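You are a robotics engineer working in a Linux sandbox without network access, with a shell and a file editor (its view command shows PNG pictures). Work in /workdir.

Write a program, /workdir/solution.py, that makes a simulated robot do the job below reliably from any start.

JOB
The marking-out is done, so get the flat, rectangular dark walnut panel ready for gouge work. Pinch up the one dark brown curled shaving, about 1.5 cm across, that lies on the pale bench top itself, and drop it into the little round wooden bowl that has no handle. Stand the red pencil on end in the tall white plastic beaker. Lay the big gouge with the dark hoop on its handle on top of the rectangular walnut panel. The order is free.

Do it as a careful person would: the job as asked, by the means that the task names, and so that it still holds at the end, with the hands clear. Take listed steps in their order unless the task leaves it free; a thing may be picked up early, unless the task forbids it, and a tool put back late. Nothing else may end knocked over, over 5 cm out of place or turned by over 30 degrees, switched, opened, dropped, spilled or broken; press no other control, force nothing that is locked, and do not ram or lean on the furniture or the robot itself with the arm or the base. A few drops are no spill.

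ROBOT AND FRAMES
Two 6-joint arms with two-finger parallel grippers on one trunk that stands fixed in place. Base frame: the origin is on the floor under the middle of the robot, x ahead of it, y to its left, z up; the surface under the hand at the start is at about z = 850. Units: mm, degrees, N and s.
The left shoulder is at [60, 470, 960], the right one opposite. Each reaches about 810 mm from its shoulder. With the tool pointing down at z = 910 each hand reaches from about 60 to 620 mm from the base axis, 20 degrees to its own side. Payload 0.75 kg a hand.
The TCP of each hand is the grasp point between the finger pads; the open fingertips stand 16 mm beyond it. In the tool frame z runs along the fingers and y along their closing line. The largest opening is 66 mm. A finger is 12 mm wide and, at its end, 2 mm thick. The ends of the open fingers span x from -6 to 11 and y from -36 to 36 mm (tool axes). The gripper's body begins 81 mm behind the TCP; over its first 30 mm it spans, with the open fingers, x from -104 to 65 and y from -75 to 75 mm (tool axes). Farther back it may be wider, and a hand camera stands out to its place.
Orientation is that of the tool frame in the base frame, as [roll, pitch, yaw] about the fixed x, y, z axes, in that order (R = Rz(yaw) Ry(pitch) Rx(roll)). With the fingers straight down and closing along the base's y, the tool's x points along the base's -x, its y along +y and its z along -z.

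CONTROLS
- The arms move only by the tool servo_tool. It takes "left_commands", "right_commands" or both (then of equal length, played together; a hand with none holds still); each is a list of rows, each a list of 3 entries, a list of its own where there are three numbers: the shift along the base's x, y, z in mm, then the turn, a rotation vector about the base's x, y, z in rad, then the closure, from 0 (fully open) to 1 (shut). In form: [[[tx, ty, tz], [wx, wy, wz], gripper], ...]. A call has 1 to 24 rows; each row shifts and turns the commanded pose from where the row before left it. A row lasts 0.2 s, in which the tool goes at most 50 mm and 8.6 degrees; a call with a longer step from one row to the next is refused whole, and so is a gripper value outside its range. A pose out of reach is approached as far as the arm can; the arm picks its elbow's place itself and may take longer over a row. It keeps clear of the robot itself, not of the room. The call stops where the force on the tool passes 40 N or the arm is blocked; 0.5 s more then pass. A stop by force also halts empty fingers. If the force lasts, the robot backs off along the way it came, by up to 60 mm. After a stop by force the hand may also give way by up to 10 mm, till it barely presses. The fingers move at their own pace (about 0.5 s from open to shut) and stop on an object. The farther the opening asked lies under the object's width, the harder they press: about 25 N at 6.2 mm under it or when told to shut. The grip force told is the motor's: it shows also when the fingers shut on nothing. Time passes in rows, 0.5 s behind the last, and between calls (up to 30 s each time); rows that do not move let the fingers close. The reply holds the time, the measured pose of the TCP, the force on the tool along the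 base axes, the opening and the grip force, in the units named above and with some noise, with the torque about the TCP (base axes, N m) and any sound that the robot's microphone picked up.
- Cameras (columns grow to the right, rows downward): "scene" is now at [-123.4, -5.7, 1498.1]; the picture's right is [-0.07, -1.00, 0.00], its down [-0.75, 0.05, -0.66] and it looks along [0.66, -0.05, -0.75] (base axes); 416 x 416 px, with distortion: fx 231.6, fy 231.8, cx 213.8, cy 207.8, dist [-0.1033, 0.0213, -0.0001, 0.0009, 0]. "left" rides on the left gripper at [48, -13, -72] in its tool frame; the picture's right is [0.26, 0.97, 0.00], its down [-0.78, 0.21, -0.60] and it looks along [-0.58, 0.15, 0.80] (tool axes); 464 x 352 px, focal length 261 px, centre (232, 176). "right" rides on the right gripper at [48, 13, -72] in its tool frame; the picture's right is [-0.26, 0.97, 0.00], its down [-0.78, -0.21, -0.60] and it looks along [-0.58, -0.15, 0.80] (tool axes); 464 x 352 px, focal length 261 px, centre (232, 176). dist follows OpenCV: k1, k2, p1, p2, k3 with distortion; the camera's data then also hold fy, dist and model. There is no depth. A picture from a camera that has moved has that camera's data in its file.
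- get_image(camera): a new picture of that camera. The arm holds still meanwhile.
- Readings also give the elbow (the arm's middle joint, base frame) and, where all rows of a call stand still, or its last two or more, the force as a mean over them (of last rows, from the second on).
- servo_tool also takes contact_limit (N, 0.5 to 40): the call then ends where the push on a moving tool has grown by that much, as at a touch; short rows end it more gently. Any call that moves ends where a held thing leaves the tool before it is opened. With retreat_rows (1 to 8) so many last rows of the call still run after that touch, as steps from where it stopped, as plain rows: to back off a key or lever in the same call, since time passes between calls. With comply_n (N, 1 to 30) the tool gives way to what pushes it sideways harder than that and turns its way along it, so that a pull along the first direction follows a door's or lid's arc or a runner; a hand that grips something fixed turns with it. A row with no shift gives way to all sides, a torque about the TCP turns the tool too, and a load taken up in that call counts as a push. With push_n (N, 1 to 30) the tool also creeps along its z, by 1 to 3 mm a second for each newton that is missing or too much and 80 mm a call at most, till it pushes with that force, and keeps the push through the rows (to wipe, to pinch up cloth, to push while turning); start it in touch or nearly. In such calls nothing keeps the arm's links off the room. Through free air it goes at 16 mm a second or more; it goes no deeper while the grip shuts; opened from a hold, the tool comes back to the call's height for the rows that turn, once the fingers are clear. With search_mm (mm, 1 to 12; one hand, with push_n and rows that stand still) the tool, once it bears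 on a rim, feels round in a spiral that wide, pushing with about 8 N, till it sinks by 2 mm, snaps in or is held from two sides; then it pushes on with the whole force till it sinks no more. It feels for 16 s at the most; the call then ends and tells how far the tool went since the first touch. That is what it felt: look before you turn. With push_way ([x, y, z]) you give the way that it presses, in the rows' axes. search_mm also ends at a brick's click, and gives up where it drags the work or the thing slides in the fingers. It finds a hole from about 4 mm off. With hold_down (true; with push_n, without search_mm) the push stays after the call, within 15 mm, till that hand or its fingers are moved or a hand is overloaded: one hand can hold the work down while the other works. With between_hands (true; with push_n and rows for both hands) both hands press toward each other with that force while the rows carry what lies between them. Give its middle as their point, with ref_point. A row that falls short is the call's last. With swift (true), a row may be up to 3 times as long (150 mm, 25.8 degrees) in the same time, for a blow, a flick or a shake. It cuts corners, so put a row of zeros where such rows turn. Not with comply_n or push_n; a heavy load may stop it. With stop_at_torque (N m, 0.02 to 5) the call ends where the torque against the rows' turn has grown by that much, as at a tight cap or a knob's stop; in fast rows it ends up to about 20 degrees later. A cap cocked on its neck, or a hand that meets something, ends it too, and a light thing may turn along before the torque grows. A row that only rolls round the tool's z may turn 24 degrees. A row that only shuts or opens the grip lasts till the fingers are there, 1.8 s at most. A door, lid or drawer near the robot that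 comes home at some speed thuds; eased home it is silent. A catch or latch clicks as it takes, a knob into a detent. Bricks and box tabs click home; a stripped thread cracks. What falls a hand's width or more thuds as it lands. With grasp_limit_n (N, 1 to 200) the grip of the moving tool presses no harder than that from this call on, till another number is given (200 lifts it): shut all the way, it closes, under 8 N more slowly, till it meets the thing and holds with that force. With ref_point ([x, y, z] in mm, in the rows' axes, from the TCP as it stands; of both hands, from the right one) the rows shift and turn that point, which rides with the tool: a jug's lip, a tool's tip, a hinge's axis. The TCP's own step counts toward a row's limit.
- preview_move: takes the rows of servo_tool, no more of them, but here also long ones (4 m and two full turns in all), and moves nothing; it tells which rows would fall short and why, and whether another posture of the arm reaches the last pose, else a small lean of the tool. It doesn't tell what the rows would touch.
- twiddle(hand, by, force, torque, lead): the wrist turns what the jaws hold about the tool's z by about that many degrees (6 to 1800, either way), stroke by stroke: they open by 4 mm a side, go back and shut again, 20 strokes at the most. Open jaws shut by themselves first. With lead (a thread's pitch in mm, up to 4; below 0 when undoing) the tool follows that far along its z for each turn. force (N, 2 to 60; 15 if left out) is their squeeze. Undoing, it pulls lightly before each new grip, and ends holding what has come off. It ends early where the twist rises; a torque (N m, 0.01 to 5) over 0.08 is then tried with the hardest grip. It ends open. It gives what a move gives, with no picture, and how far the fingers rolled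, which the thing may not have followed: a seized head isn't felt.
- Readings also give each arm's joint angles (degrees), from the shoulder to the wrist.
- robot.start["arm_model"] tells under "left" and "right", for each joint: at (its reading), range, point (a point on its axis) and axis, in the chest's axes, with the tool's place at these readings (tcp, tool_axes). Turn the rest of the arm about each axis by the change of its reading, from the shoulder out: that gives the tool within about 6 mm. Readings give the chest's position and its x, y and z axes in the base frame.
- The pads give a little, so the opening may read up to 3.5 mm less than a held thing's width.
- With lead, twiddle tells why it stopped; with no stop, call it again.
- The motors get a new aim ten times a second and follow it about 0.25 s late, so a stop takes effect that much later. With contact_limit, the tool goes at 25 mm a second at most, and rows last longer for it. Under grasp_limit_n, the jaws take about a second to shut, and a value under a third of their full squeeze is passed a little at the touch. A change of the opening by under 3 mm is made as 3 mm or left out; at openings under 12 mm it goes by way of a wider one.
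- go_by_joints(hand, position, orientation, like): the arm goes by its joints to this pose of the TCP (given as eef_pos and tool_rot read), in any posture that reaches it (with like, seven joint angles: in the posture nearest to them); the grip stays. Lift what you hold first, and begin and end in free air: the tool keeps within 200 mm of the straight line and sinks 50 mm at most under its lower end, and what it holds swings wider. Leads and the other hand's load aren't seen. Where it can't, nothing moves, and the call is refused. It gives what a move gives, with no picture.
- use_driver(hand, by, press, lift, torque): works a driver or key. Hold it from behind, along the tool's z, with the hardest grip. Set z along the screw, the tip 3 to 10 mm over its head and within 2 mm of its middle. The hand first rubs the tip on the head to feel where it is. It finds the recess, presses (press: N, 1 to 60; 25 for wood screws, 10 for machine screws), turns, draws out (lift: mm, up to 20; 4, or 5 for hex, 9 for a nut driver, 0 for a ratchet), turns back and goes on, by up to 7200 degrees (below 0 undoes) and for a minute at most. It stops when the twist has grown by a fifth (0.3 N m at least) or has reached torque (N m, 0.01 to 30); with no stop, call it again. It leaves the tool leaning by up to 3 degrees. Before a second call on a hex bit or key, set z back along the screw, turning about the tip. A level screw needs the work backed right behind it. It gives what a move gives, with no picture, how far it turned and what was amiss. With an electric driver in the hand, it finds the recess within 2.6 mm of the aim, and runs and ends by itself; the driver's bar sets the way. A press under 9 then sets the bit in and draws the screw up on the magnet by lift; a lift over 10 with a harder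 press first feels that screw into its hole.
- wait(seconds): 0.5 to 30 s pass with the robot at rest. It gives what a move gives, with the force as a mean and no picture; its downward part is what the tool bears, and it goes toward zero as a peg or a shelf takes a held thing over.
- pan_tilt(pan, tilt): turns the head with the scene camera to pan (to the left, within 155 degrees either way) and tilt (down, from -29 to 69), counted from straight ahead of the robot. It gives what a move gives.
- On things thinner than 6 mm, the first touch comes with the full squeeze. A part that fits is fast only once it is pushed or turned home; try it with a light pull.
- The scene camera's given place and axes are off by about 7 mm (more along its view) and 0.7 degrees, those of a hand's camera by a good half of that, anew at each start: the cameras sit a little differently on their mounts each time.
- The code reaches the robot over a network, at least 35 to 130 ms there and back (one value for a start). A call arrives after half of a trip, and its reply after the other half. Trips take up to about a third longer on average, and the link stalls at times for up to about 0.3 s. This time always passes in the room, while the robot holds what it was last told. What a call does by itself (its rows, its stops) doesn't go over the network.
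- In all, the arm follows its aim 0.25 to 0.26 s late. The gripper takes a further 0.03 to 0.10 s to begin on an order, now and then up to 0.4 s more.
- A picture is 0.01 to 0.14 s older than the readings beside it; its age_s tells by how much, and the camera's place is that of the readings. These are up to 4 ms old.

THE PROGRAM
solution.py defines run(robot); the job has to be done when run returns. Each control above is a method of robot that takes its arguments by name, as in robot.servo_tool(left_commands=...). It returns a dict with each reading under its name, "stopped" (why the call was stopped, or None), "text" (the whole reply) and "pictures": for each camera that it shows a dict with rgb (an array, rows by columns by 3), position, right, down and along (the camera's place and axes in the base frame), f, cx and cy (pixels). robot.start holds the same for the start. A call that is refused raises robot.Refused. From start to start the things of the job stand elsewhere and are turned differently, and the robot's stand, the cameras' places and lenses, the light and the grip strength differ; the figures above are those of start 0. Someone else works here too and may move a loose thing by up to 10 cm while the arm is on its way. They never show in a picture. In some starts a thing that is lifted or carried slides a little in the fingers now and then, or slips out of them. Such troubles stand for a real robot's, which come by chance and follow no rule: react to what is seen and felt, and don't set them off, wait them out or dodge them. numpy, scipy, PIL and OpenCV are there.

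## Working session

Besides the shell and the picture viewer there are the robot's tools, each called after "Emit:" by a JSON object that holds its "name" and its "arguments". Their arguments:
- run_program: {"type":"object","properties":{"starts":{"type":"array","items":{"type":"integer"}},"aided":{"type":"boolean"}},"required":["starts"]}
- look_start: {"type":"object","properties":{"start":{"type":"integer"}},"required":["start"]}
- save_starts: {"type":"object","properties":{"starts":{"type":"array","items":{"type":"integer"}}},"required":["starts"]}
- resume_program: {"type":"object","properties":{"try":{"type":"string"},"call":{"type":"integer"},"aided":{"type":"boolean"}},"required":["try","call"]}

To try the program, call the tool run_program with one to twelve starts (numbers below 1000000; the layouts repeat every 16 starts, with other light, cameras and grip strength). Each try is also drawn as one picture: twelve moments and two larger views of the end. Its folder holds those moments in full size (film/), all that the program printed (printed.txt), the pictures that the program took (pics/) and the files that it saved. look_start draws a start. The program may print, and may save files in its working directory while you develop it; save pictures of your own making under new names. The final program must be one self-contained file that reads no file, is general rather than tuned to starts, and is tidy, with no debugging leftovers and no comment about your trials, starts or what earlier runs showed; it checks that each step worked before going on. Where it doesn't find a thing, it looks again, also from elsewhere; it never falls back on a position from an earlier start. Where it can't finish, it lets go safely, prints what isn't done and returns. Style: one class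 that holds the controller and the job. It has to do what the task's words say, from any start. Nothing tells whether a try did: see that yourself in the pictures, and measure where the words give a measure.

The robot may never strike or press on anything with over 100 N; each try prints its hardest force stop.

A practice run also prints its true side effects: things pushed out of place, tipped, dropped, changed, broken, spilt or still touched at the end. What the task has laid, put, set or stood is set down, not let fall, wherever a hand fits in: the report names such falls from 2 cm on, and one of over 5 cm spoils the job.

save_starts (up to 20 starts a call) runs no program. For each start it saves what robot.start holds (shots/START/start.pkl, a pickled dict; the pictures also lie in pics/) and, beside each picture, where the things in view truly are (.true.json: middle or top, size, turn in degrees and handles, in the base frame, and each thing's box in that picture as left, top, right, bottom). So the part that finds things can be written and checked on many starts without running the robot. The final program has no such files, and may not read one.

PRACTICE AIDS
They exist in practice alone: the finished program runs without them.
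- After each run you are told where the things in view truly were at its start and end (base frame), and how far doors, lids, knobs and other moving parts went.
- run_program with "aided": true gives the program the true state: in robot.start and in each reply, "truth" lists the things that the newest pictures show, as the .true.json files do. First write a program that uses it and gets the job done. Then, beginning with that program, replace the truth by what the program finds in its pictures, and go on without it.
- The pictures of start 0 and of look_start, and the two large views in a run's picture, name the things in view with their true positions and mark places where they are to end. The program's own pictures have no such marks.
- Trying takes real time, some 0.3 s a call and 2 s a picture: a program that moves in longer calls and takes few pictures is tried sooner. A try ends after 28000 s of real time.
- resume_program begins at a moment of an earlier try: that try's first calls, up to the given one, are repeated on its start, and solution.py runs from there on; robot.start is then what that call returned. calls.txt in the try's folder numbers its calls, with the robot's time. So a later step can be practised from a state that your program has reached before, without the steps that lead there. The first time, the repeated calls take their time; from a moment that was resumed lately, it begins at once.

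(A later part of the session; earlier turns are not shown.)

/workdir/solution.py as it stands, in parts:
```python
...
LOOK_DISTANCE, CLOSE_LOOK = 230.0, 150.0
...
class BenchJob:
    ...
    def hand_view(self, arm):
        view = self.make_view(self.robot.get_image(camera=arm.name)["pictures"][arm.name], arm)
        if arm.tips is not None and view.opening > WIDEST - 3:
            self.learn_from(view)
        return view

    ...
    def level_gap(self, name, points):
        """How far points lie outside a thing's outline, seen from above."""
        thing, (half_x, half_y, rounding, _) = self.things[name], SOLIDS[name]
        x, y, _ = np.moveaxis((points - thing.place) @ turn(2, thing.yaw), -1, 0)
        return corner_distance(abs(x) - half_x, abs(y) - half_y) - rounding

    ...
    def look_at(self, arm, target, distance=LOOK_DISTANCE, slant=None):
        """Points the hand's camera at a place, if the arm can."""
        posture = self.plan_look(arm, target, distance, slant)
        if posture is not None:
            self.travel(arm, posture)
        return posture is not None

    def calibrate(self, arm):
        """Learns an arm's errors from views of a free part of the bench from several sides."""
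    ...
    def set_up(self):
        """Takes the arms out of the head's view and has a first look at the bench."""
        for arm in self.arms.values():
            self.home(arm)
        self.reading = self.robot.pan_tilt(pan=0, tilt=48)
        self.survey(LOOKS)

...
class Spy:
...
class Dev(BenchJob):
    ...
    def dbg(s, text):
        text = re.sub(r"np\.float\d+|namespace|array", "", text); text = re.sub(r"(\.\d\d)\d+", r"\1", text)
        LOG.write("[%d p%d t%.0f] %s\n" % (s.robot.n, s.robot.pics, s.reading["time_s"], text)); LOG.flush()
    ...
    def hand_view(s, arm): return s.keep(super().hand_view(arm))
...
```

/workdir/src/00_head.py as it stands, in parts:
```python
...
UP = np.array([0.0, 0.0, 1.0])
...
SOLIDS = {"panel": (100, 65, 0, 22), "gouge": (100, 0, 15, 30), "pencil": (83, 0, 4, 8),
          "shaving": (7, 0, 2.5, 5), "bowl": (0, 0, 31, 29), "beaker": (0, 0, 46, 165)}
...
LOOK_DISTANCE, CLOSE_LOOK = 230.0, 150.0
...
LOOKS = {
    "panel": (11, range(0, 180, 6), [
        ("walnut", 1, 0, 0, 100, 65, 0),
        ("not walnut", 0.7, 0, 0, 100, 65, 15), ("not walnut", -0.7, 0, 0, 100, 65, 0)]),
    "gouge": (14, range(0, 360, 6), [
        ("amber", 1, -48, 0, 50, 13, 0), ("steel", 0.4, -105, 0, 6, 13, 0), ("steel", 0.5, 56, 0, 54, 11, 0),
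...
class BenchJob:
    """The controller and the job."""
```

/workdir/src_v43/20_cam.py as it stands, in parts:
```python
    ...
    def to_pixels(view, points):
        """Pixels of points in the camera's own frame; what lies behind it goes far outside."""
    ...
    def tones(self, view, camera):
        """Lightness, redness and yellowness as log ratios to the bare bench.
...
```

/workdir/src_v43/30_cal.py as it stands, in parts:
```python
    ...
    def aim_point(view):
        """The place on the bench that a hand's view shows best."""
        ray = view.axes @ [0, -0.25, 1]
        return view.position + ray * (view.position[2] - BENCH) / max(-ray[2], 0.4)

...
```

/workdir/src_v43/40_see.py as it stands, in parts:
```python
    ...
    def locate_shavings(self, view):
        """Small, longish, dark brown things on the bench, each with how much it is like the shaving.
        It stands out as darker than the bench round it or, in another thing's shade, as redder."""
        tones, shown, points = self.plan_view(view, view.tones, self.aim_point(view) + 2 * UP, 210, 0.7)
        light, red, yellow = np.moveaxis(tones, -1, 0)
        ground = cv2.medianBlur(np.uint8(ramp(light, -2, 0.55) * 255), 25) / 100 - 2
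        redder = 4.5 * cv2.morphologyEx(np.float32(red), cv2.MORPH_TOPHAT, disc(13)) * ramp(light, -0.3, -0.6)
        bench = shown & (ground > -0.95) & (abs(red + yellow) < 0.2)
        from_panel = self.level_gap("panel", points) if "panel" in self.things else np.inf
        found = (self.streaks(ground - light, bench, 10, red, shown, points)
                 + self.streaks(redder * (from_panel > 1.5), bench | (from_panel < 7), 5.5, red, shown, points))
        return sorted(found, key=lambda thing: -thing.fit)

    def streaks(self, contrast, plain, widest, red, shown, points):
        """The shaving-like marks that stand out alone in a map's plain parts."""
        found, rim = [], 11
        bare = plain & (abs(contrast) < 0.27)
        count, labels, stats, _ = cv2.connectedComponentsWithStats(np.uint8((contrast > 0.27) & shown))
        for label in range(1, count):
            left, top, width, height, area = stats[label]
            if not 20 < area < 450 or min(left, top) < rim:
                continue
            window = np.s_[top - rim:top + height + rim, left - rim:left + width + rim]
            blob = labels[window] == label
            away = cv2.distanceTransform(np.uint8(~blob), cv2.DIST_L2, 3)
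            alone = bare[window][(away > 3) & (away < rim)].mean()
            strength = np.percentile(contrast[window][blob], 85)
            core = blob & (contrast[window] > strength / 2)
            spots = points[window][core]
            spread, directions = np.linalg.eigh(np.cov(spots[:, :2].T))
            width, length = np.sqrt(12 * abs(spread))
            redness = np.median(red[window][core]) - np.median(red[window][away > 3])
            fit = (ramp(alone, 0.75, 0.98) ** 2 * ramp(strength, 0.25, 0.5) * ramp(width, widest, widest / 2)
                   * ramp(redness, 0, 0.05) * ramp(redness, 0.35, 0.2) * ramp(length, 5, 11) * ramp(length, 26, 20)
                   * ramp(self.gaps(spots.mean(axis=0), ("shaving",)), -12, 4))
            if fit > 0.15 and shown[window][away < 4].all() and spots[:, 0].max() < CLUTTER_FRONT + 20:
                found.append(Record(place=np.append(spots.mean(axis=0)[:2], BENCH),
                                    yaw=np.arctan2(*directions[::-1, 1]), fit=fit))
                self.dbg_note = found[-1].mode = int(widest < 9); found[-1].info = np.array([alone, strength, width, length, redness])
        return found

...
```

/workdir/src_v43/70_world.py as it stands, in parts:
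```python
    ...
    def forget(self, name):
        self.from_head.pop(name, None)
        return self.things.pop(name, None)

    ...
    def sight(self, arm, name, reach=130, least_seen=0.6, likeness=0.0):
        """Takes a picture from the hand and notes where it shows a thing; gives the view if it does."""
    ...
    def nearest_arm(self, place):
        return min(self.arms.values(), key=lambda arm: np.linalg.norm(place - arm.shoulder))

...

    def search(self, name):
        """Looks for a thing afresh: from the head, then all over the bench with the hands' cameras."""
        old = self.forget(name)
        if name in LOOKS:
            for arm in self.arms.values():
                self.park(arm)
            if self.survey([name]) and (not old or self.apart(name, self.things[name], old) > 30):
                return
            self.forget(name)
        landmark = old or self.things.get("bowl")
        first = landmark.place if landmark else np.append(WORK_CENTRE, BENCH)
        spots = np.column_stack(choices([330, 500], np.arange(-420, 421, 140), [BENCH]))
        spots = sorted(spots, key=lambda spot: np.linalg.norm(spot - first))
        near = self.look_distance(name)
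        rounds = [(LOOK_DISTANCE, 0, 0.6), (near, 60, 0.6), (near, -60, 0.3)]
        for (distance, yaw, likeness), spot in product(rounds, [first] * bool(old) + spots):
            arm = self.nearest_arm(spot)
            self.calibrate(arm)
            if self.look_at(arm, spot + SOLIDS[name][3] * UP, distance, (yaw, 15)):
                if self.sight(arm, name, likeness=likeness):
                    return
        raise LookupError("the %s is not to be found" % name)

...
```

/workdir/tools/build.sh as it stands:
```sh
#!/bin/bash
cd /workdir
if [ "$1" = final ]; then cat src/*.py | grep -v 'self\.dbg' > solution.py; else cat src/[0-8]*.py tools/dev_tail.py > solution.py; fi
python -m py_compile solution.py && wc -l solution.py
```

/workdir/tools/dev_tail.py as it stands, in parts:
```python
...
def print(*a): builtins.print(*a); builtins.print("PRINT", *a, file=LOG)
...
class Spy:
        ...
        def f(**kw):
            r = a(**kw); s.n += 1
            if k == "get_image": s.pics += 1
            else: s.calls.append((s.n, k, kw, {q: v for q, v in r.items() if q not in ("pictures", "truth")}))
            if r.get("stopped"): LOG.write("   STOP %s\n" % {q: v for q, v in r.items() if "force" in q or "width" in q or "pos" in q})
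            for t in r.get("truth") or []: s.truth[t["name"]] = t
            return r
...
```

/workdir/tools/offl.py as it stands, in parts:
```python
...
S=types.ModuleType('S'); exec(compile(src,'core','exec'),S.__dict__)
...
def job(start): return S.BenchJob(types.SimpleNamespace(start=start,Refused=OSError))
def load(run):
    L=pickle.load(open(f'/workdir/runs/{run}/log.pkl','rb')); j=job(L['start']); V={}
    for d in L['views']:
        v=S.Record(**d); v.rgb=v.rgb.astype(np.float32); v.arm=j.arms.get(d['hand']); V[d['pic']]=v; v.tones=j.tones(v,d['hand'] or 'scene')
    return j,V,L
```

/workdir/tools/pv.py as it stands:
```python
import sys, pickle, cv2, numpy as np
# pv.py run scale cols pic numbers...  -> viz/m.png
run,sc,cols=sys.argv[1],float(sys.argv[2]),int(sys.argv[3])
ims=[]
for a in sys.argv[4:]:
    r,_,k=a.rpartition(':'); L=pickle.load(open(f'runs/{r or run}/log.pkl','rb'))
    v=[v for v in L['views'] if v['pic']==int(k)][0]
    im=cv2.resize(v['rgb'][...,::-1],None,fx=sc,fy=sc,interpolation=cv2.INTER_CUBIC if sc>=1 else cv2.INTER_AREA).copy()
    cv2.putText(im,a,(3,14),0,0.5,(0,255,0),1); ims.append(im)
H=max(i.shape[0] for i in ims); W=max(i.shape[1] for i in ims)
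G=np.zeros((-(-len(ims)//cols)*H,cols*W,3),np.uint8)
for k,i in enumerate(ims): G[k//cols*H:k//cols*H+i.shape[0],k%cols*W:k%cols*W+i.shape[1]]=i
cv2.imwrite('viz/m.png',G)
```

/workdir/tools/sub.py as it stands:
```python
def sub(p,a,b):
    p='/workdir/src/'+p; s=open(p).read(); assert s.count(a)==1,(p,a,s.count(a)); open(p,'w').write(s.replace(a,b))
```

View /workdir/viz/m.png

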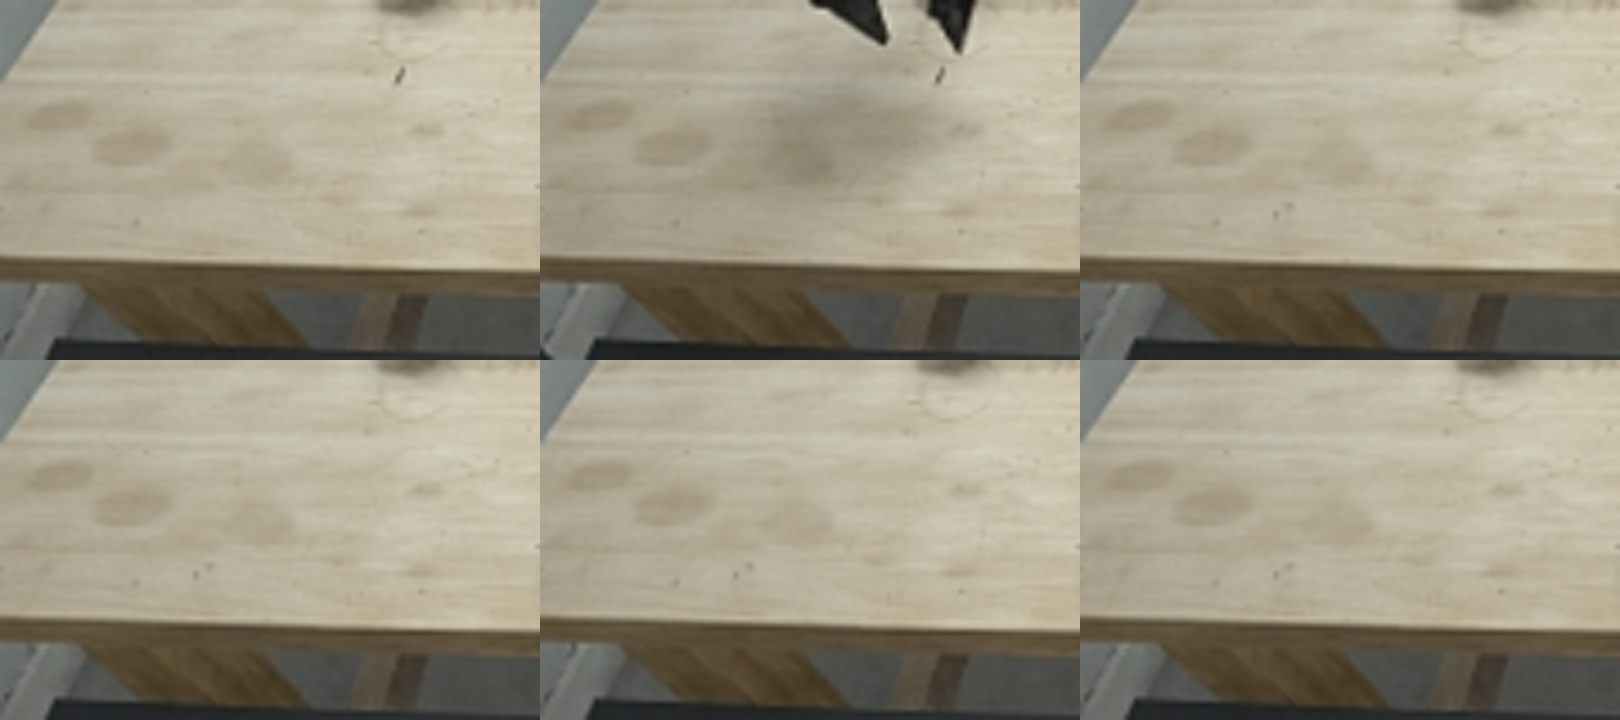

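```bash
cd /workdir && cat tools/dev_tail.py; cat tools/offl.py | head -60
```

```text
import pickle, time, traceback, re, builtins
LOG = open("log.txt", "w")
def print(*a): builtins.print(*a); builtins.print("PRINT", *a, file=LOG)
np.set_printoptions(precision=1, suppress=True, linewidth=220)
class Spy:
    def __init__(s, robot): s.r = robot; s.n = 0; s.truth = {}; s.pics = 0; s.calls = []
    def __getattr__(s, k):
        a = getattr(s.r, k)
        if k in ("start", "Refused"): return a
        def f(**kw):
            r = a(**kw); s.n += 1
            if k == "get_image": s.pics += 1
            else: s.calls.append((s.n, k, kw, {q: v for q, v in r.items() if q not in ("pictures", "truth")}))
            if r.get("stopped"): LOG.write("   STOP %s\n" % {q: v for q, v in r.items() if "force" in q or "width" in q or "pos" in q})
            for t in r.get("truth") or []: s.truth[t["name"]] = t
            return r
        return f
TRUE = {'panel': 'walnut panel', 'gouge': 'hooped carving gouge', 'pencil': 'pencil', 'bowl': 'small wooden bowl', 'beaker': 'white plastic beaker', 'shaving': 'curled shaving'}
class Dev(BenchJob):
    saved = []
    def dbg(s, text):
        text = re.sub(r"np\.float\d+|namespace|array", "", text); text = re.sub(r"(\.\d\d)\d+", r"\1", text)
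        LOG.write("[%d p%d t%.0f] %s\n" % (s.robot.n, s.robot.pics, s.reading["time_s"], text)); LOG.flush()
    def keep(s, v):
        d = dict(vars(v)); a = d.pop("arm"); d.pop("tones"); d["rgb"] = d["rgb"].astype(np.uint8); d["hand"] = a and a.name
        d["things"] = {k: dict(vars(t)) for k, t in s.things.items()}; d["truth"] = dict(s.robot.truth); d["n"] = s.robot.n; d["pic"] = s.robot.pics
        d["arms"] = {k: dict(errors=a.errors.copy(), pose=s.pose(a), opening=a.opening, load=a.load and dict(vars(a.load)), cal=a.tips is not None) for k, a in s.arms.items()}
        d["shift"] = s.scene_shift.copy(); d["offsets"] = dict(s.offsets)
        s.saved.append(d); return v
    def hand_view(s, arm): return s.keep(super().hand_view(arm))
    def scene_view(s): return s.keep(super().scene_view())
    def sight(s, arm, name, *a, **k):
        r = super().sight(arm, name, *a, **k); t = s.robot.truth.get(TRUE[name])
        if r and t: s.dbg("      vs truth %s %s %.1f z %s" % (name, s.things[name].place[:2] - t["centre"][:2], wrap(s.things[name].yaw - t["yaw"] * DEG, np.pi) / DEG, t["foot_top_z"]))
        return r
def run(robot):
    spy = Spy(robot)
    if robot.start["time_s"] > 1:
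        spy.start = pickle.loads(OLD_START)
    job = Dev(spy); job.reading = robot.start
    if robot.start["time_s"] > 1: job.handled.add("shaving")
    try: job.run()
    except Exception: print(traceback.format_exc())
    finally:
        print("calls", job.robot.n, "pics", job.robot.pics, "time", job.reading["time_s"], "cpu %.0f" % time.process_time())
        pickle.dump(dict(views=job.saved, start=spy.start, calls=job.robot.calls), open("log.pkl", "wb"))
import sys, glob, pickle, time, types, numpy as np, cv2
np.set_printoptions(precision=1,suppress=True,linewidth=200)
src=''.join(open(f).read() for f in sorted(glob.glob('/workdir/src/[0-8]*.py')))
S=types.ModuleType('S'); exec(compile(src,'core','exec'),S.__dict__)
S.BenchJob.dbg=lambda s,t:None
def job(start): return S.BenchJob(types.SimpleNamespace(start=start,Refused=OSError))
def load(run):
    L=pickle.load(open(f'/workdir/runs/{run}/log.pkl','rb')); j=job(L['start']); V={}
    for d in L['views']:
        v=S.Record(**d); v.rgb=v.rgb.astype(np.float32); v.arm=j.arms.get(d['hand']); V[d['pic']]=v; v.tones=j.tones(v,d['hand'] or 'scene')
    return j,V,L
```

```bash
cd /workdir && cat > /tmp/d.py <<'E'
import sys; sys.path.insert(0,'tools')
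from offl import *
L=pickle.load(open('runs/044_start245/log.pkl','rb')); j=job(L['start'])
V={d['pic']:S.Record(**d) for d in L['views']}
v=V[14]
x,y=np.meshgrid(np.arange(200,700,1.),np.arange(0,800,1.)); P=np.dstack([x,y,0*x+850])
px=j.to_pixels(v,(P-v.position)@v.axes)
for t in ((65,242),(109,212)):
    k=np.linalg.norm(px-t,axis=-1).argmin(); print(t,P.reshape(-1,3)[k])
    if t[0]==65: a=P.reshape(-1,3)[k]
    else: b=P.reshape(-1,3)[k]
p=a-b+[410,395,850]; print(p)
ims=[]
for k,v in V.items():
    if not v.hand: continue
    loc=(p-v.position)@v.axes; q=j.to_pixels(v,loc)
    if loc[2]>0 and 15<q[0]<449 and 15<q[1]<337 and v.free[int(q[1]),int(q[0])]:
        print(k,q,loc[2]); im=cv2.getRectSubPix(v.rgb,(80,80),tuple(map(float,q))); im=cv2.resize(im[...,::-1],None,fx=3,fy=3,interpolation=cv2.INTER_CUBIC).copy(); cv2.putText(im,str(k),(3,14),0,.5,(0,0,255),1); ims.append((loc[2],im))
ims=[i for _,i in sorted(ims,key=lambda t:t[0])][:12]
while len(ims)%6: ims.append(0*ims[0])
cv2.imwrite('viz/m.png',np.vstack([np.hstack(ims[i:i+6]) for i in range(0,len(ims),6)]))
E
python3 /tmp/d.py | head -30
```

```text
(65, 242) [296. 522. 850.]
(109, 212) [436. 402. 850.]
[270. 515. 850.]
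9 [351.7  30.2] 210.96908447895302
20 [353.2  32.5] 209.50853547972542
58 [355.5  30.7] 209.95163082795108
117 [354.7  32.7] 209.19230336758505
150 [357.9  31.2] 207.7363978535336
184 [352.4  35.5] 210.16053101000614
238 [354.9  31.1] 207.89248246514748
261 [357.1  32.8] 208.32055308789506
317 [356.8  24.1] 209.399154567971
360 [355.3  32.4] 208.90076550957846
394 [355.1  27.6] 208.23811112957756
414 [355.2  26.5] 210.1752941719195
450 [355.5  33.1] 208.948215353577
488 [353.7  36.4] 210.2574285805872
522 [352.4  34.5] 211.37302810697656
```

View /workdir/viz/m.png

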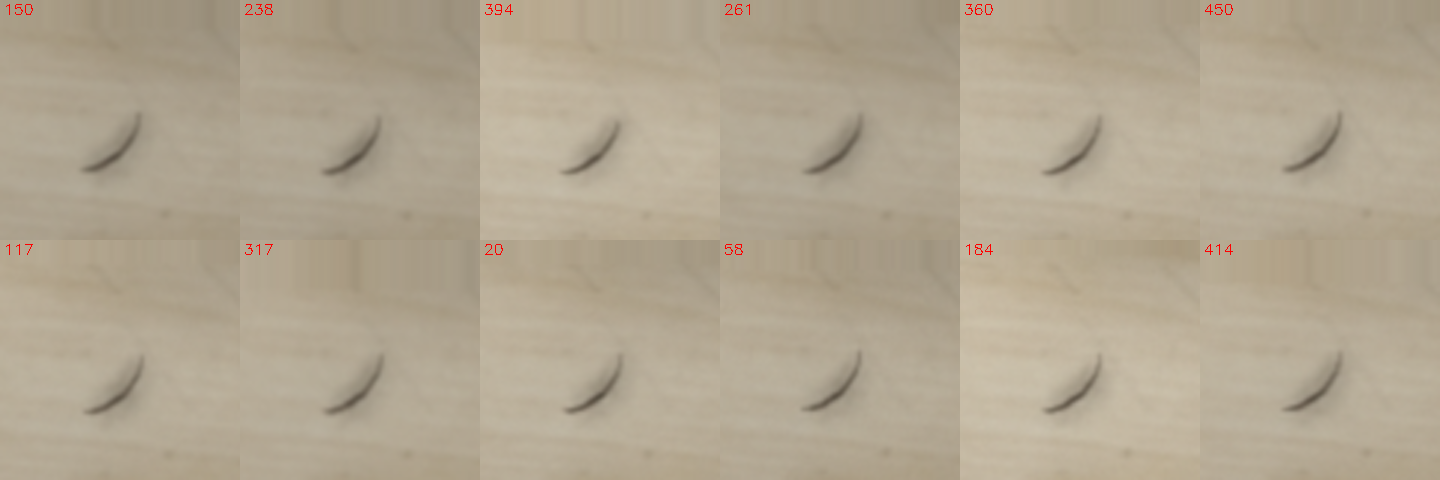

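```bash
cd /workdir && cat > /tmp/d.py <<'E'
import sys; sys.path.insert(0,'tools')
import offl
from offl import *
src=offl.src.replace("            if fit > 0.15 and shown","            if np.linalg.norm(spots.mean(axis=0)[:2]-[270,515])<25: print('  cand',spots.mean(axis=0),'area',area,'alone %.2f strength %.2f w %.1f l %.1f red %.3f fit %.2f'%(alone,strength,width,length,redness,fit), shown[window][away < 4].all())\n            if fit > 0.15 and shown")
exec(compile(src,'core','exec'),S.__dict__); S.BenchJob.dbg=lambda s,t:None
L=pickle.load(open('runs/044_start245/log.pkl','rb')); j=job(L['start'])
for d in L['views'][:160]:
    if d['pic']>25 and d['pic'] not in (58,117,150): continue
    v=S.Record(**d); v.rgb=v.rgb.astype(np.float32); v.arm=j.arms.get(d['hand']); v.tones=j.tones(v,d['hand'] or 'scene')
    if d['pic'] in (20,58,117,150):
        j.things={k:S.Record(**t) for k,t in d['things'].items()}
        print(d['pic'], j.aim_point(v), [(f.place,f.fit) for f in j.locate_shavings(v)])
E
python3 /tmp/d.py; cat tools/t_shv4.py
```

```text
  cand [278.9 515.5 852. ] area 50 alone 1.00 strength 0.49 w 2.6 l 12.0 red 0.024 fit 0.45 True
20 [337.8 421.5 850. ] [(array([278.9, 515.5, 850. ]), np.float64(0.4534964688861716))]
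  cand [278.6 514.9 852. ] area 46 alone 1.00 strength 0.44 w 2.4 l 12.3 red 0.022 fit 0.33 True
58 [340.2 420.  850. ] [(array([278.6, 514.9, 850. ]), np.float64(0.33183299427805646))]
  cand [279.1 515.7 852. ] area 49 alone 1.00 strength 0.44 w 2.7 l 12.3 red 0.026 fit 0.39 True
117 [337.8 420.5 850. ] [(array([279.1, 515.7, 850. ]), np.float64(0.3866451499779398))]
  cand [278.6 514.7 852. ] area 52 alone 1.00 strength 0.43 w 2.6 l 13.2 red 0.024 fit 0.35 True
150 [338.9 418.8 850. ] [(array([278.6, 514.7, 850. ]), np.float64(0.349617548311066))]
import sys; sys.path.insert(0,'tools')
from offl import *
import os,re
for run in sorted(sum([glob.glob('runs/'+g) for g in sys.argv[1:]],[])):
    j,V,L=load(os.path.basename(run)); true=None; T=[]
    m=re.search(r'hand shaving \(place=\(\[\s*([-\d.]+),\s*([-\d.]+)',open(run+'/log.txt').read())
    if not m: continue
    true=np.array([float(m[1]),float(m[2])]); hit=[[],[]]; bad=[]
    for k,v in V.items():
        if not v.arm: continue
        j.things={n:S.Record(**t) for n,t in v.things.items()}
        for f in j.locate_shavings(v):
            if np.linalg.norm(f.place[:2]-true)<12: hit[f.mode].append(f.fit)
            elif f.fit>0.3: bad.append('p%d m%d %s %.2f %s'%(k,f.mode,f.place[:2].round(),f.fit,(f.info*100).round()))
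    print(run[5:],[(len(h),round(float(np.median(h or [0])),2)) for h in hit]); 
    for b in bad: print('     ',b)
```

```bash
cd /workdir && cat > tools/t_marks.py <<'E'
import sys; sys.path.insert(0,'tools')
from offl import *
run=sys.argv[1]; lo,hi=int(sys.argv[2]),int(sys.argv[3])
L=pickle.load(open(f'runs/{run}/log.pkl','rb')); j=job(L['start']); C=[]
for d in L['views'][:hi]:
    v=S.Record(**d); v.rgb=v.rgb.astype(np.float32); v.arm=j.arms.get(d['hand']); v.tones=j.tones(v,d['hand'] or 'scene')
    if not v.arm or d['pic']<lo: continue
    j.things={k:S.Record(**t) for k,t in d['things'].items()}
    for f in j.locate_shavings(v):
        c=next((c for c in C if np.linalg.norm(c[0]-f.place)<12),None)
        if c is None: c=(f.place,[]); C.append(c)
        c[1].append((d['pic'],f.fit,f.mode,f.info))
for p,l in C:
    b=max(l,key=lambda t:t[1])
    print(p[:2].round(),len(l),'fits',[round(float(t[1]),2) for t in l][:8],'best p%d m%d'%(b[0],b[2]),(b[3]*100).round())
E
python3 tools/t_marks.py 044_start245 15 295; cat runs/044_start245/calls.txt | sed -n '38,52p' | cut -c1-120; cat tools/resume.sh
```

```text
[279. 516.] 7 fits [0.45, 0.33, 0.39, 0.35, 0.36, 0.4, 0.32] best p20 m0 [ 100.   49.  255. 1198.    2.]
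[426. -38.] 10 fits [0.25, 0.75, 0.75, 0.29, 0.7, 0.15, 0.55, 0.29] best p34 m0 [  98.   58.  541. 1032.   21.]
[598. -73.] 6 fits [0.23, 0.26, 0.21, 0.36, 0.43, 0.36] best p177 m0 [100.  40. 337. 927.   5.]
[388.  27.] 1 fits [0.3] best p40 m1 [ 99.  36. 246. 894.  17.]
[ 483. -430.] 3 fits [0.29, 0.16, 0.23] best p70 m1 [  97.   33.  296. 1349.    8.]
[403. -14.] 31 fits [0.15, 0.88, 0.72, 0.7, 0.89, 0.95, 0.35, 0.66] best p102 m0 [  99.   60.  527. 1340.   14.]
[ 487. -101.] 15 fits [0.4, 0.39, 0.37, 0.4, 0.39, 0.36, 0.31, 0.19] best p81 m0 [100.  81. 451. 739.   5.]
[247. 190.] 1 fits [0.15] best p146 m0 [  98.   33.  117. 1416.    2.]
[455. 134.] 3 fits [0.35, 0.29, 0.3] best p172 m0 [100.  49. 386. 718.  12.]
[408.  15.] 1 fits [0.36] best p173 m0 [100.  45. 375. 775.  12.]
[558. 152.] 1 fits [0.16] best p205 m1 [  90.   37.  244. 1183.    8.]
[327.  43.] 1 fits [0.59] best p207 m1 [  99.   57.  386. 1545.   13.]
[393. 162.] 1 fits [0.28] best p257 m1 [  99.   33.  108. 1187.    6.]
[362. 177.] 1 fits [0.47] best p272 m1 [ 100.   38.  271. 1711.    8.]
38 64.2 s servo_tool
39 66.9 s servo_tool
40 68.2 s servo_tool
41 70.6 s servo_tool
42 72.0 s servo_tool
43 75.5 s servo_tool
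44 76.7 s servo_tool
45 77.5 s go_by_joints
46 78.2 s go_by_joints
47 78.3 s get_image
48 84.1 s servo_tool
49 88.5 s servo_tool
50 88.5 s get_image
51 93.3 s servo_tool
52 97.2 s servo_tool
#!/bin/bash
# resume.sh run : dev build with that try's start embedded
cd /workdir; tools/build.sh
python - $1 <<'PY'
import pickle,sys,zlib,base64
st=pickle.load(open('runs/%s/log.pkl'%sys.argv[1],'rb'))['start']
for p in st['pictures'].values(): p['rgb']=p['rgb']*0
open('solution.py','a').write('\nimport zlib,base64\nOLD_START=zlib.decompress(base64.b64decode(%r))\n'%base64.b64encode(zlib.compress(pickle.dumps(st))))
PY
```

```bash
cd /workdir && cat > /tmp/e.py <<'E'
import sys; sys.path.insert(0,'tools')
from sub import sub
sub('src/40_see.py','''        bench = shown & (ground > -0.95) & (abs(red + yellow) < 0.2)
        from_panel = self.level_gap("panel", points) if "panel" in self.things else np.inf
''','''        from_panel, from_pencil = [self.level_gap(name, points) if name in self.things else np.inf
                                   for name in ("panel", "pencil")]
        bench = shown & (ground > -0.95) & (abs(red + yellow) < 0.2) & (from_pencil > 10)
''')
E
python3 /tmp/e.py; cat > tools/exp_edge.py <<'E'

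def run(robot):
    spy = Spy(robot); spy.start = pickle.loads(OLD_START)
    s = Dev(spy); s.reading = robot.start
    try:
        s.set_up(); arm = s.arms["left"]; s.calibrate(arm)
        p = np.array([279, 515, 850.])
        for slant in (None, (0, 15), (60, 15), (-60, 15), (0, 30), (90, 30), (-90, 30), (0, -20), (60, -10), (-60, -10), (150, 20)):
            if s.look_at(arm, p, CLOSE_LOOK, slant):
                v = s.hand_view(arm); d = p - v.position
                s.dbg("RES %s dir %s %s" % (slant, d, [(f.place, f.yaw, f.fit, f.mode, f.info * 100) for f in s.locate_shavings(v)]))
    except Exception: print(traceback.format_exc()[-500:])
    pickle.dump(dict(views=s.saved, start=spy.start, calls=s.robot.calls), open("log.pkl", "wb"))
E
tools/resume.sh 044_start245; cat tools/exp_edge.py >> solution.py
```

```text
1523 solution.pyTraceback (most recent call last):
  File "/tmp/e.py", line 3, in <module>
    sub('src/40_see.py','''        bench = shown & (ground > -0.95) & (abs(red + yellow) < 0.2)
    ~~~^^^^^^^^^^^^^^^^^^^^^^^^^^^^^^^^^^^^^^^^^^^^^^^^^^^^^^^^^^^^^^^^^^^^^^^^^^^^^^^^^^^^^^^^
            from_panel = self.level_gap("panel", points) if "panel" in self.things else np.inf
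            ^^^^^^^^^^^^^^^^^^^^^^^^^^^^^^^^^^^^^^^^^^^^^^^^^^^^^^^^^^^^^^^^^^^^^^^^^^^^^^^^^^
    ...<2 lines>...
            bench = shown & (ground > -0.95) & (abs(red + yellow) < 0.2) & (from_pencil > 10)
            ^^^^^^^^^^^^^^^^^^^^^^^^^^^^^^^^^^^^^^^^^^^^^^^^^^^^^^^^^^^^^^^^^^^^^^^^^^^^^^^^^
    ''')
    ^^^^
  File "/workdir/tools/sub.py", line 2, in sub
    p='/workdir/src/'+p; s=open(p).read(); assert s.count(a)==1,(p,a,s.count(a)); open(p,'w').write(s.replace(a,b))
                           ~~~~^^^
FileNotFoundError: [Errno 2] No such file or directory: '/workdir/src/src/40_see.py'
```

Emit:
{"name": "resume_program", "arguments": {"try": "044_start245", "call": 46}}

```text
start 245: the program ran to its end; ended at 177 s after 42 calls; force stops 0; side effects: none; picture: runs/045_start245/film.png
truly, at the start (base frame, mm): small wooden bowl middle [527.0, 409.0, 864.0], turned 173.0 degrees; pencil middle [359.0, -67.0, 854.0], turned -157.0 degrees; white plastic beaker middle [382.0, -195.0, 933.0], turned 25.0 degrees; hooped carving gouge middle [548.0, 48.0, 863.0], turned -90.0 degrees; walnut panel middle [332.0, 128.0, 861.0], turned 155.0 degrees
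truly, at the end (base frame, mm): curled shaving middle [278.0, 519.0, 851.0], turned 141.0 degrees; small wooden bowl middle [527.0, 409.0, 864.0], turned 173.0 degrees; pencil middle [359.0, -67.0, 854.0], turned -157.0 degrees; white plastic beaker middle [382.0, -195.0, 933.0], turned 25.0 degrees; hooped carving gouge middle [548.0, 48.0, 863.0], turned -90.0 degrees; walnut panel middle [332.0, 128.0, 861.0], turned 155.0 degrees; drill plug middle [650.0, 470.0, 905.0], turned 0.0 degrees
```

```bash
cd /workdir && sed -i "s#'src/40_see.py'#'40_see.py'#" /tmp/e.py && python3 /tmp/e.py; grep RES runs/045_start245/log.txt | cut -c1-230; cat > /tmp/d.py <<'E'
import sys; sys.path.insert(0,'tools')
from offl import *
L=pickle.load(open('runs/045_start245/log.pkl','rb')); j=job(L['start'])
V={d['pic']:S.Record(**d) for d in L['views']}
p=np.array([278,517,851.])
ims=[]
for k,v in V.items():
    if not v.hand: continue
    loc=(p-v.position)@v.axes; q=j.to_pixels(v,loc)
    if loc[2]>0 and 15<q[0]<449 and 15<q[1]<337 and v.free[int(q[1]),int(q[0])]:
        im=cv2.getRectSubPix(v.rgb,(70,70),tuple(map(float,q))); im=cv2.resize(im[...,::-1],None,fx=3,fy=3,interpolation=cv2.INTER_CUBIC).copy(); cv2.putText(im,str(k),(3,14),0,.5,(0,0,255),1); ims.append(im)
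while len(ims)%7: ims.append(0*ims[0])
cv2.imwrite('viz/m.png',np.vstack([np.hstack(ims[i:i+7]) for i in range(0,len(ims),7)]))
E
python3 /tmp/d.py
```

```text
[14 p6 t104] RES None dir [  13.6    6.1 -152.3] [(([277.7, 517.7, 850. ]), (2.42), (1.0), 0, ([ 100. ,   83. ,  270.5, 1364.1,    6.4])), (([278. , 517.6, 850. ]), (2.42), (0.97), 1, ([ 100. ,   49.4,  172.1, 1111.2,    9.2]))]
[16 p7 t108] RES (0, 15) dir [  20.5   20.1 -150.2] [(([278.1, 515.8, 850. ]), (2.42), (1.0), 0, ([ 100. ,   73.6,  278. , 1426.7,    5.7])), (([278.6, 515.8, 850. ]), (2.41), (0.73), 1, ([ 100. ,   45.4,  157. , 1037.1,    8.4]))
[18 p8 t112] RES (60, 15) dir [  -3.9   29.6 -148.3] [(([279. , 515.5, 850. ]), (2.37), (1.0), 0, ([ 100. ,   78.3,  271.3, 1402.6,    6.1])), (([279.5, 515.3, 850. ]), (2.35), (0.85), 1, ([ 100. ,   51.5,  185.4, 1015.1,    8.1])
[21 p9 t120] RES (-60, 15) dir [  28.7   -9.7 -146.9] [(([278.2, 516.6, 850. ]), (2.47), (1.0), 0, ([ 100. ,   85.1,  277. , 1371.5,    6.7])), (([278.8, 516.2, 850. ]), (2.41), (0.91), 1, ([ 100. ,   51.9,  195.6, 1048. ,    8.7]
[23 p10 t125] RES (0, 30) dir [ -28.    10.2 -152.6] [(([278.6, 516.1, 850. ]), (2.40), (1.0), 0, ([ 100. ,   94.6,  283.5, 1348.4,    9. ])), (([278.9, 515.9, 850. ]), (2.39), (1.0), 1, ([ 100. ,   61.2,  226.1, 1166. ,    9.9]))
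[25 p11 t130] RES (90, 30) dir [ -11.1  -30.3 -147.4] [(([278.6, 516.1, 850. ]), (2.43), (1.0), 0, ([ 100. ,   98.6,  300.2, 1450.4,   10.1])), (([278.8, 516. , 850. ]), (2.41), (1.0), 1, ([ 100. ,   68.8,  231.3, 1173.4,   11.6])
[29 p12 t142] RES (-90, 30) dir [   9.3   30.3 -148.6] [(([279.3, 515.8, 850. ]), (2.38), (1.0), 0, ([ 100. ,   69.8,  269. , 1439.6,    5.3])), (([280. , 515.9, 850. ]), (2.34), (0.33), 1, ([100. ,  37.9, 160. , 892.8,   7.6]))]
[33 p13 t150] RES (0, -20) dir [  92.6   34.2 -117.1] [(([278.2, 515.7, 850. ]), (2.36), (0.45), 0, ([ 100. ,   59.3,  376.3, 1235.1,    2.3]))]
[35 p14 t155] RES (60, -10) dir [  10.    78.2 -130.9] [(([278.1, 515. , 850. ]), (2.36), (0.62), 0, ([ 100. ,   57.2,  353.9, 1351.5,    3.1]))]
[38 p15 t163] RES (-60, -10) dir [  65.1  -46.1 -130.2] [(([277. , 517.8, 850. ]), (2.52), (1.0), 0, ([ 100. ,   82.4,  283.6, 1406.7,    5.5])), (([277.3, 517.8, 850. ]), (2.50), (0.85), 1, ([ 100. ,   54.1,  181.7, 1015.2,    7.
[42 p16 t176] RES (150, 20) dir [  -5.2  -14.6 -151.5] [(([278.6, 516. , 850. ]), (2.42), (1.0), 0, ([ 100. ,   90.2,  276.3, 1369.7,    9.1])), (([278.9, 515.8, 850. ]), (2.41), (1.0), 1, ([ 100. ,   62.1,  215.4, 1144.4,   11.4]
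```

View /workdir/viz/m.png

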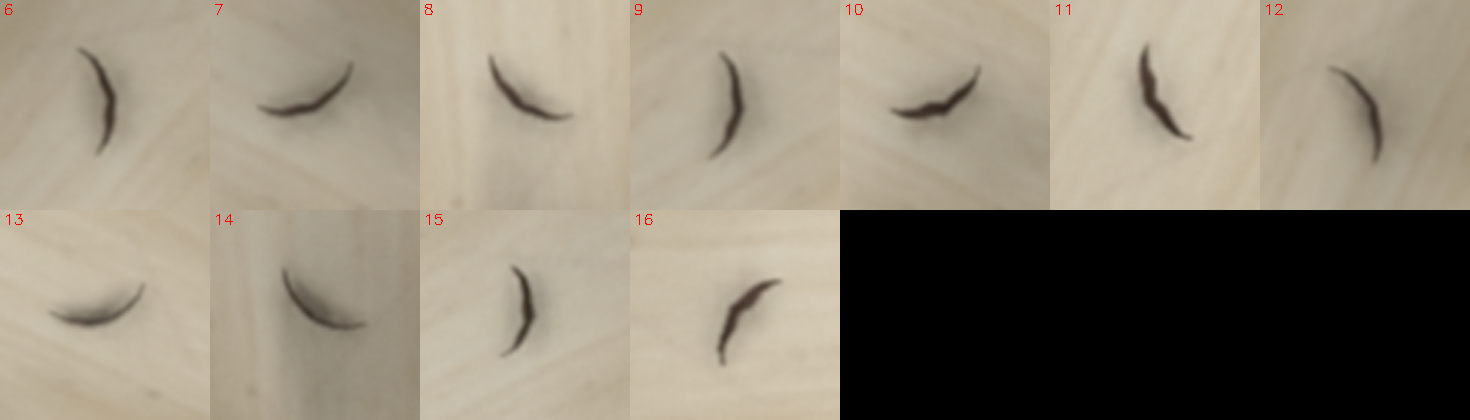

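```bash
cd /workdir && cat > /tmp/e.py <<'E'
import sys; sys.path.insert(0,'tools')
from sub import sub
sub('70_world.py','''    def search(self, name):
''','''    def examine_marks(self, arm, likeness, examined):
        """Looks closely at each new mark in the hand's view; tells whether one proves to be the shaving."""
        for mark in self.locate_shavings(self.hand_view(arm)):
            if all(np.linalg.norm(mark.place - place) > 10 for place in examined):
                self.dbg("  mark %s" % mark)
                examined.append(mark.place)
                self.things["shaving"] = Record(place=mark.place, yaw=mark.yaw, by_hand=arm.name)
                for slant in (None, (90, 30)):
                    aimed = self.look_at(arm, mark.place, CLOSE_LOOK, slant)
                    if aimed and self.sight(arm, "shaving", 50, likeness=likeness):
                        return True
                self.forget("shaving")
        return False

    def search(self, name):
''')
sub('70_world.py','''        rounds = [(LOOK_DISTANCE, 0, 0.6), (near, 60, 0.6), (near, -60, 0.3)]
        for (distance, yaw, likeness), spot in product(rounds, [first] * bool(old) + spots):
            arm = self.nearest_arm(spot)
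            self.calibrate(arm)
            if self.look_at(arm, spot + SOLIDS[name][3] * UP, distance, (yaw, 15)):
                if self.sight(arm, name, likeness=likeness):
                    return
''','''        for distance, yaw, likeness in ((LOOK_DISTANCE, 0, 0.6), (near, 60, 0.6), (near, -60, 0.3)):
            examined = []
            for spot in [first] * bool(old) + spots:
                arm = self.nearest_arm(spot)
                self.calibrate(arm)
                if self.look_at(arm, spot + SOLIDS[name][3] * UP, distance, (yaw, 15)):
                    if self.sight(arm, name) if name in LOOKS else self.examine_marks(arm, likeness, examined):
                        return
''')
E
python3 /tmp/e.py; tools/resume.sh 044_start245
```

```text
1539 solution.py
```

Emit:
{"name": "resume_program", "arguments": {"try": "044_start245", "call": 46}}

```text
start 245: the program ran to its end; ended at 434 s after 178 calls; force stops 0; side effects: none; picture: runs/046_start245/film.png
truly, at the start (base frame, mm): small wooden bowl middle [527.0, 409.0, 864.0], turned 173.0 degrees; pencil middle [359.0, -67.0, 854.0], turned -157.0 degrees; white plastic beaker middle [382.0, -195.0, 933.0], turned 25.0 degrees; hooped carving gouge middle [548.0, 48.0, 863.0], turned -90.0 degrees; walnut panel middle [332.0, 128.0, 861.0], turned 155.0 degrees
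truly, at the end (base frame, mm): small wooden bowl middle [527.0, 409.0, 864.0], turned 173.0 degrees; white plastic beaker middle [382.0, -195.0, 933.0], turned 25.0 degrees; hooped carving gouge middle [340.0, 127.0, 885.0], turned -25.0 degrees; walnut panel middle [332.0, 128.0, 861.0], turned 155.0 degrees; drill plug middle [650.0, 470.0, 905.0], turned 0.0 degrees
truly, parts that move: sliding clamp jaw slides from -88 (shut) to 85 (open) mm: -0.5 at the start, -0.5 to -0.5 on the way, -0.5 at the end; vice handle turns from 0 (shut) to 6300 (open) degrees: 3734 at the start, 3734 to 3734 on the way, 3734 at the end; vice jaw slides from 0 (shut) to 70 (open) mm: 41.5 at the start, 41.5 to 41.5 on the way, 41.5 at the end; clamp release lever turns from 0 (shut) to 18 (open) degrees: -0 at the start, -0 to -0 on the way, -0 at the end; clamp trigger turns from 0 (shut) to 18 (open) degrees: -0 at the start, -0 to -0 on the way, -0 at the end
All done.
calls 178 pics 41 time 433.6 cpu 42
```

```bash
cd /workdir && grep 'shaving\|mark\|streak\|PRINT\|==' runs/046_start245/log.txt | cut -c1-200; echo; for s in 235 236 239 242 243; do echo "-- $s"; grep 'gripped\|PRINT A\|nudge\|NEW PLACE' runs/044_start$s/log.txt | grep -v '^\[4 ' | cut -c1-150; done
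```

```text
[4 p1 t81] == put_shaving_in_bowl 0
[14 p6 t106]   streak 0.00
[19 p7 t120]   streak 0.00
[22 p8 t128]   streak 0.00
[28 p11 t139]   mark (place=([278.8, 515.5, 850. ]), yaw=(2.35), fit=(0.35), mode=0, info=([ 1. ,  0.5,  2.7, 13.5,  0. ]))
[30 p12 t142]   hand shaving (place=([278., 516., 850.]), yaw=(2.39), fit=(1.0), mode=0, info=([ 1. ,  0.8,  3. , 14.7,  0.1]))
[32 p13 t144]   hand shaving (place=([278.1, 516. , 850. ]), yaw=(2.40), fit=(1.0), mode=0, info=([ 1. ,  0.8,  2.8, 13.8,  0.1]))
[36 p16 t150]   hand shaving (place=([276.9, 517.3, 850. ]), yaw=(2.52), fit=(1.0), mode=0, info=([ 1. ,  0.9,  2.7, 13.8,  0.1]))
[47 p16 t166]   gripped shaving width 5.1 force 8.3 off [-0.9  0.3 -0.1] F [3.4, -1.6, 6.1]
[55 p17 t185] == put_shaving_in_bowl 1
[57 p18 t186]   streak 0.53
[59 p19 t191]   streak 0.26
[62 p20 t200]   streak 0.05
[62 p20 t200] == stand_pencil_in_beaker 0
[116 p31 t303] == stand_pencil_in_beaker 1
[119 p32 t309] == lay_gouge_on_panel 0
[167 p38 t413] == lay_gouge_on_panel 1
PRINT All done.
PRINT calls 178 pics 41 time 433.6 cpu 42

-- 235
[33 p11 t58]   gripped shaving width 3.2 force 32.8 off [-0.1  0.5  0.9] F [-2.1, 2.2, 1.9]
[83 p24 t170]   gripped pencil width 5.8 force 33.3 off [-1.1  0.5 -0.2] F [-5.6, 9.4, 1.4]
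[122 p27 t244]   gripped pencil width 6.2 force 33.1 off [ 0.4  0.7 -1.7] F [7.9, 12.7, 5.9]
[176 p35 t354]   gripped gouge width 27.8 force 32.7 off [-1.3 -0.6  1.5] F [-10.6, 5.9, 3.0]
PRINT A step failed: stopped in row 12 (left hand): the held thing left the tool; the commanded pose is now the measured one
[186 p36 t372]   NEW PLACE gouge
[211 p41 t425]   gripped gouge width 27.8 force 32.7 off [0.6 0.3 1.1] F [6.9, -4.2, 4.5]
[249 p48 t475]   gripped gouge width 27.6 force 32.8 off [ 1.   1.8 -0.1] F [0.0, 1.4, 4.2]
PRINT All done.
-- 236
[34 p11 t60]   gripped shaving width 3.0 force 32.7 off [-2.4 -0.5 -0.2] F [-1.2, -0.9, 5.7]
[79 p24 t152]   gripped pencil width 0.0 force 25.8 off [-1.  -0.3  0.4] F [-3.9, -9.3, 2.3]
PRINT A step failed: the pencil is not in the fingers
[88 p25 t167]   NEW PLACE pencil
[115 p32 t221]   gripped pencil width 5.9 force 33.2 off [-1.4 -0.4 -0.8] F [-13.7, -20.7, 0.3]
[151 p35 t282]   gripped pencil width 6.3 force 33.1 off [-0.7  0.5  0.8] F [-3.9, -4.0, 3.7]
[203 p43 t392]   gripped gouge width 27.8 force 32.9 off [-1.2  2.6  1.2] F [6.8, -5.4, -1.4]
PRINT All done.
-- 239
[37 p13 t62]   gripped shaving width 2.7 force 1.0 off [-0.6  1.8 -0.2] F [2.8, -3.0, 3.6]
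PRINT A step failed: the shaving is not in the fingers
[71 p22 t125]   gripped shaving width 2.9 force 29.5 off [-1.3  0.5 -0.3] F [-3.5, 2.5, 1.5]
[115 p35 t206]   gripped pencil width 6.1 force 30.1 off [ 0.  -0.9  0.6] F [-5.1, -4.0, 0.3]
[149 p38 t262]   gripped pencil width 6.3 force 29.4 off [-1.2 -0.4  2.1] F [0.2, -1.3, 2.7]
[200 p46 t372]   gripped gouge width 27.9 force 30.3 off [1.2 1.  0.2] F [-1.7, 1.7, 4.5]
PRINT All done.
-- 242
[40 p14 t74]   gripped shaving width 4.0 force 5.7 off [-1.   1.1 -0.6] F [1.6, -0.3, 5.5]
[80 p25 t160]   gripped pencil width 0.0 force 25.7 off [-1.  -1.8  7. ] F [-4.9, -9.1, -6.5]
PRINT A step failed: the pencil is not in the fingers
[113 p32 t217]   gripped pencil width 6.7 force 33.1 off [ 0.2 -0.7 -2.1] F [4.7, 14.0, 7.5]
[167 p40 t329]   gripped gouge width 27.4 force 33.1 off [-0.9 -0.5  0.2] F [-11.7, 7.5, 2.8]
PRINT All done.
-- 243
[35 p11 t60]   gripped shaving width 3.9 force 6.0 off [-0.3  1.5 -0.2] F [2.4, -3.5, 3.7]
[65 p21 t136]   NEW PLACE beaker
[82 p24 t159]   gripped pencil width 6.3 force 33.0 off [ 1.  -0.1  3.7] F [1.6, 0.8, 1.8]
PRINT A step failed: stopped in row 11 (right hand): the held thing left the tool; the commanded pose is now the measured one
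[112 p30 t218]   gripped pencil width 6.0 force 33.1 off [0.3 1.5 3.5] F [1.6, 4.9, 3.1]
[159 p38 t316]   gripped gouge width 27.6 force 33.0 off [ 1.5 -0.2  1.2] F [-3.9, 2.7, 2.9]
PRINT All done.
```

```bash
cd /workdir && sed -n '/p41 t425/,/p48 t475/p' runs/044_start235/log.txt | grep -v 'head \|shift miss' | cut -c1-170; echo; sed -n '/p25 t1[45]/,/p25 t160/p' runs/044_start242/log.txt | cut -c1-150; python3 tools/pv.py 046_start245 1.3 3 18 19 20
```

```text
[211 p41 t425]   gripped gouge width 27.8 force 32.7 off [0.6 0.3 1.1] F [6.9, -4.2, 4.5]
[217 p42 t436]   step 8.5 at 6.6 F [-7.1, 3.2, 1.2] xy [-0.2  0.4]
[218 p42 t437]   step 7.0 at 5.3 F [-4.5, 2.3, 1.7] xy [-0.8  0.6]
[219 p42 t438]   step 5.5 at 4.8 F [-2.3, 1.3, 2.0] xy [-0.9  0.7]
[220 p42 t438]   step 4.0 at 2.9 F [-2.9, 2.2, 2.1] xy [-1.   0.9]
[221 p42 t439]   step 2.5 at 1.6 F [-2.7, 1.9, 3.0] xy [-0.8  0.7]
[222 p42 t440]   step 1.0 at 0.5 F [0.9, -0.4, 4.0] xy [-0.1  0.4]
[223 p42 t441]   step -0.5 at 0.4 F [-1.3, 0.6, 4.7] xy [0.1 0.1]
[224 p42 t442]   step -2.0 at 0.2 F [2.5, 0.4, 5.5] xy [ 0.6 -0.2]
[225 p42 t442]   eased -0.0 F [-2.7, 0.0, 0.9] xy [ 0.6 -0.3]
[228 p42 t447] == lay_gouge_on_panel 2
[230 p43 t450]   hand panel (fit=(0.47), place=([447. ,  79.5, 850. ]), yaw=(1.68), seen=(0.98))
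[232 p44 t452]   hand gouge (fit=(0.84), place=([475. , 170.5, 872. ]), yaw=(1.33), seen=(1.0))
[234 p45 t456]   hand gouge (fit=(0.79), place=([474. , 167.5, 872. ]), yaw=(1.33), seen=(0.97))
[235 p46 t456]   grasp cost 0.2 near ['panel']
[238 p48 t461]   hand gouge (fit=(0.68), place=([475. , 171.5, 872. ]), yaw=(1.33), seen=(0.81))
[242 p48 t469]   step 4.5 at 4.0 F [2.6, -2.4, 5.6] xy [1.3 1.7]
[243 p48 t470]   step 3.0 at 2.8 F [0.1, -1.1, 5.1] xy [1.6 1.7]
[244 p48 t471]   step 1.5 at 1.0 F [3.2, -1.2, 4.6] xy [1.1 2.1]
[245 p48 t472]   step 0.0 at 0.0 F [2.0, -0.3, 7.3] xy [1.3 1.9]
[246 p48 t472]   step -1.5 at -0.2 F [9.1, -5.8, 12.3] xy [1.5 1.8]
[247 p48 t473]   step -3.0 at -0.2 F [8.0, -5.3, 13.8] xy [1.6 1.9]
[248 p48 t474]   eased 0.1 F [-0.3, 0.1, 5.5] xy [1.3 1.8]
[249 p48 t475]   gripped gouge width 27.6 force 32.8 off [ 1.   1.8 -0.1] F [0.0, 1.4, 4.2]

[70 p25 t145]   hand pencil (fit=(0.31), place=([ 323., -115.,  850.]), yaw=(1.79), seen=(0.35))
[72 p25 t151]   shift miss [ 0.7  2.1 14.4]
[73 p25 t153]   shift miss [-0.2  1.2  3.1]
[74 p25 t154]   step 4.5 at 3.0 F [2.3, 5.5, -5.3] xy [-0.3 -1.4]
[75 p25 t155]   step 3.0 at 3.4 F [-1.5, -3.3, -6.3] xy [-0.3 -1.4]
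[76 p25 t156]   step 1.5 at 3.4 F [9.2, 18.2, -1.5] xy [-0.  -0.8]
[77 p25 t157]   step 0.0 at 3.5 F [4.1, 10.9, -1.0] xy [ 0.1 -0.8]
[78 p25 t158]   step -1.5 at 3.5 F [5.9, 12.8, -2.1] xy [ 0.6 -0.1]
[79 p25 t158]   eased 0.8 F [-0.3, 0.2, -6.3] xy [-0.3 -1.9]
[80 p25 t160]   gripped pencil width 0.0 force 25.7 off [-1.  -1.8  7. ] F [-4.9, -9.1, -6.5]
```

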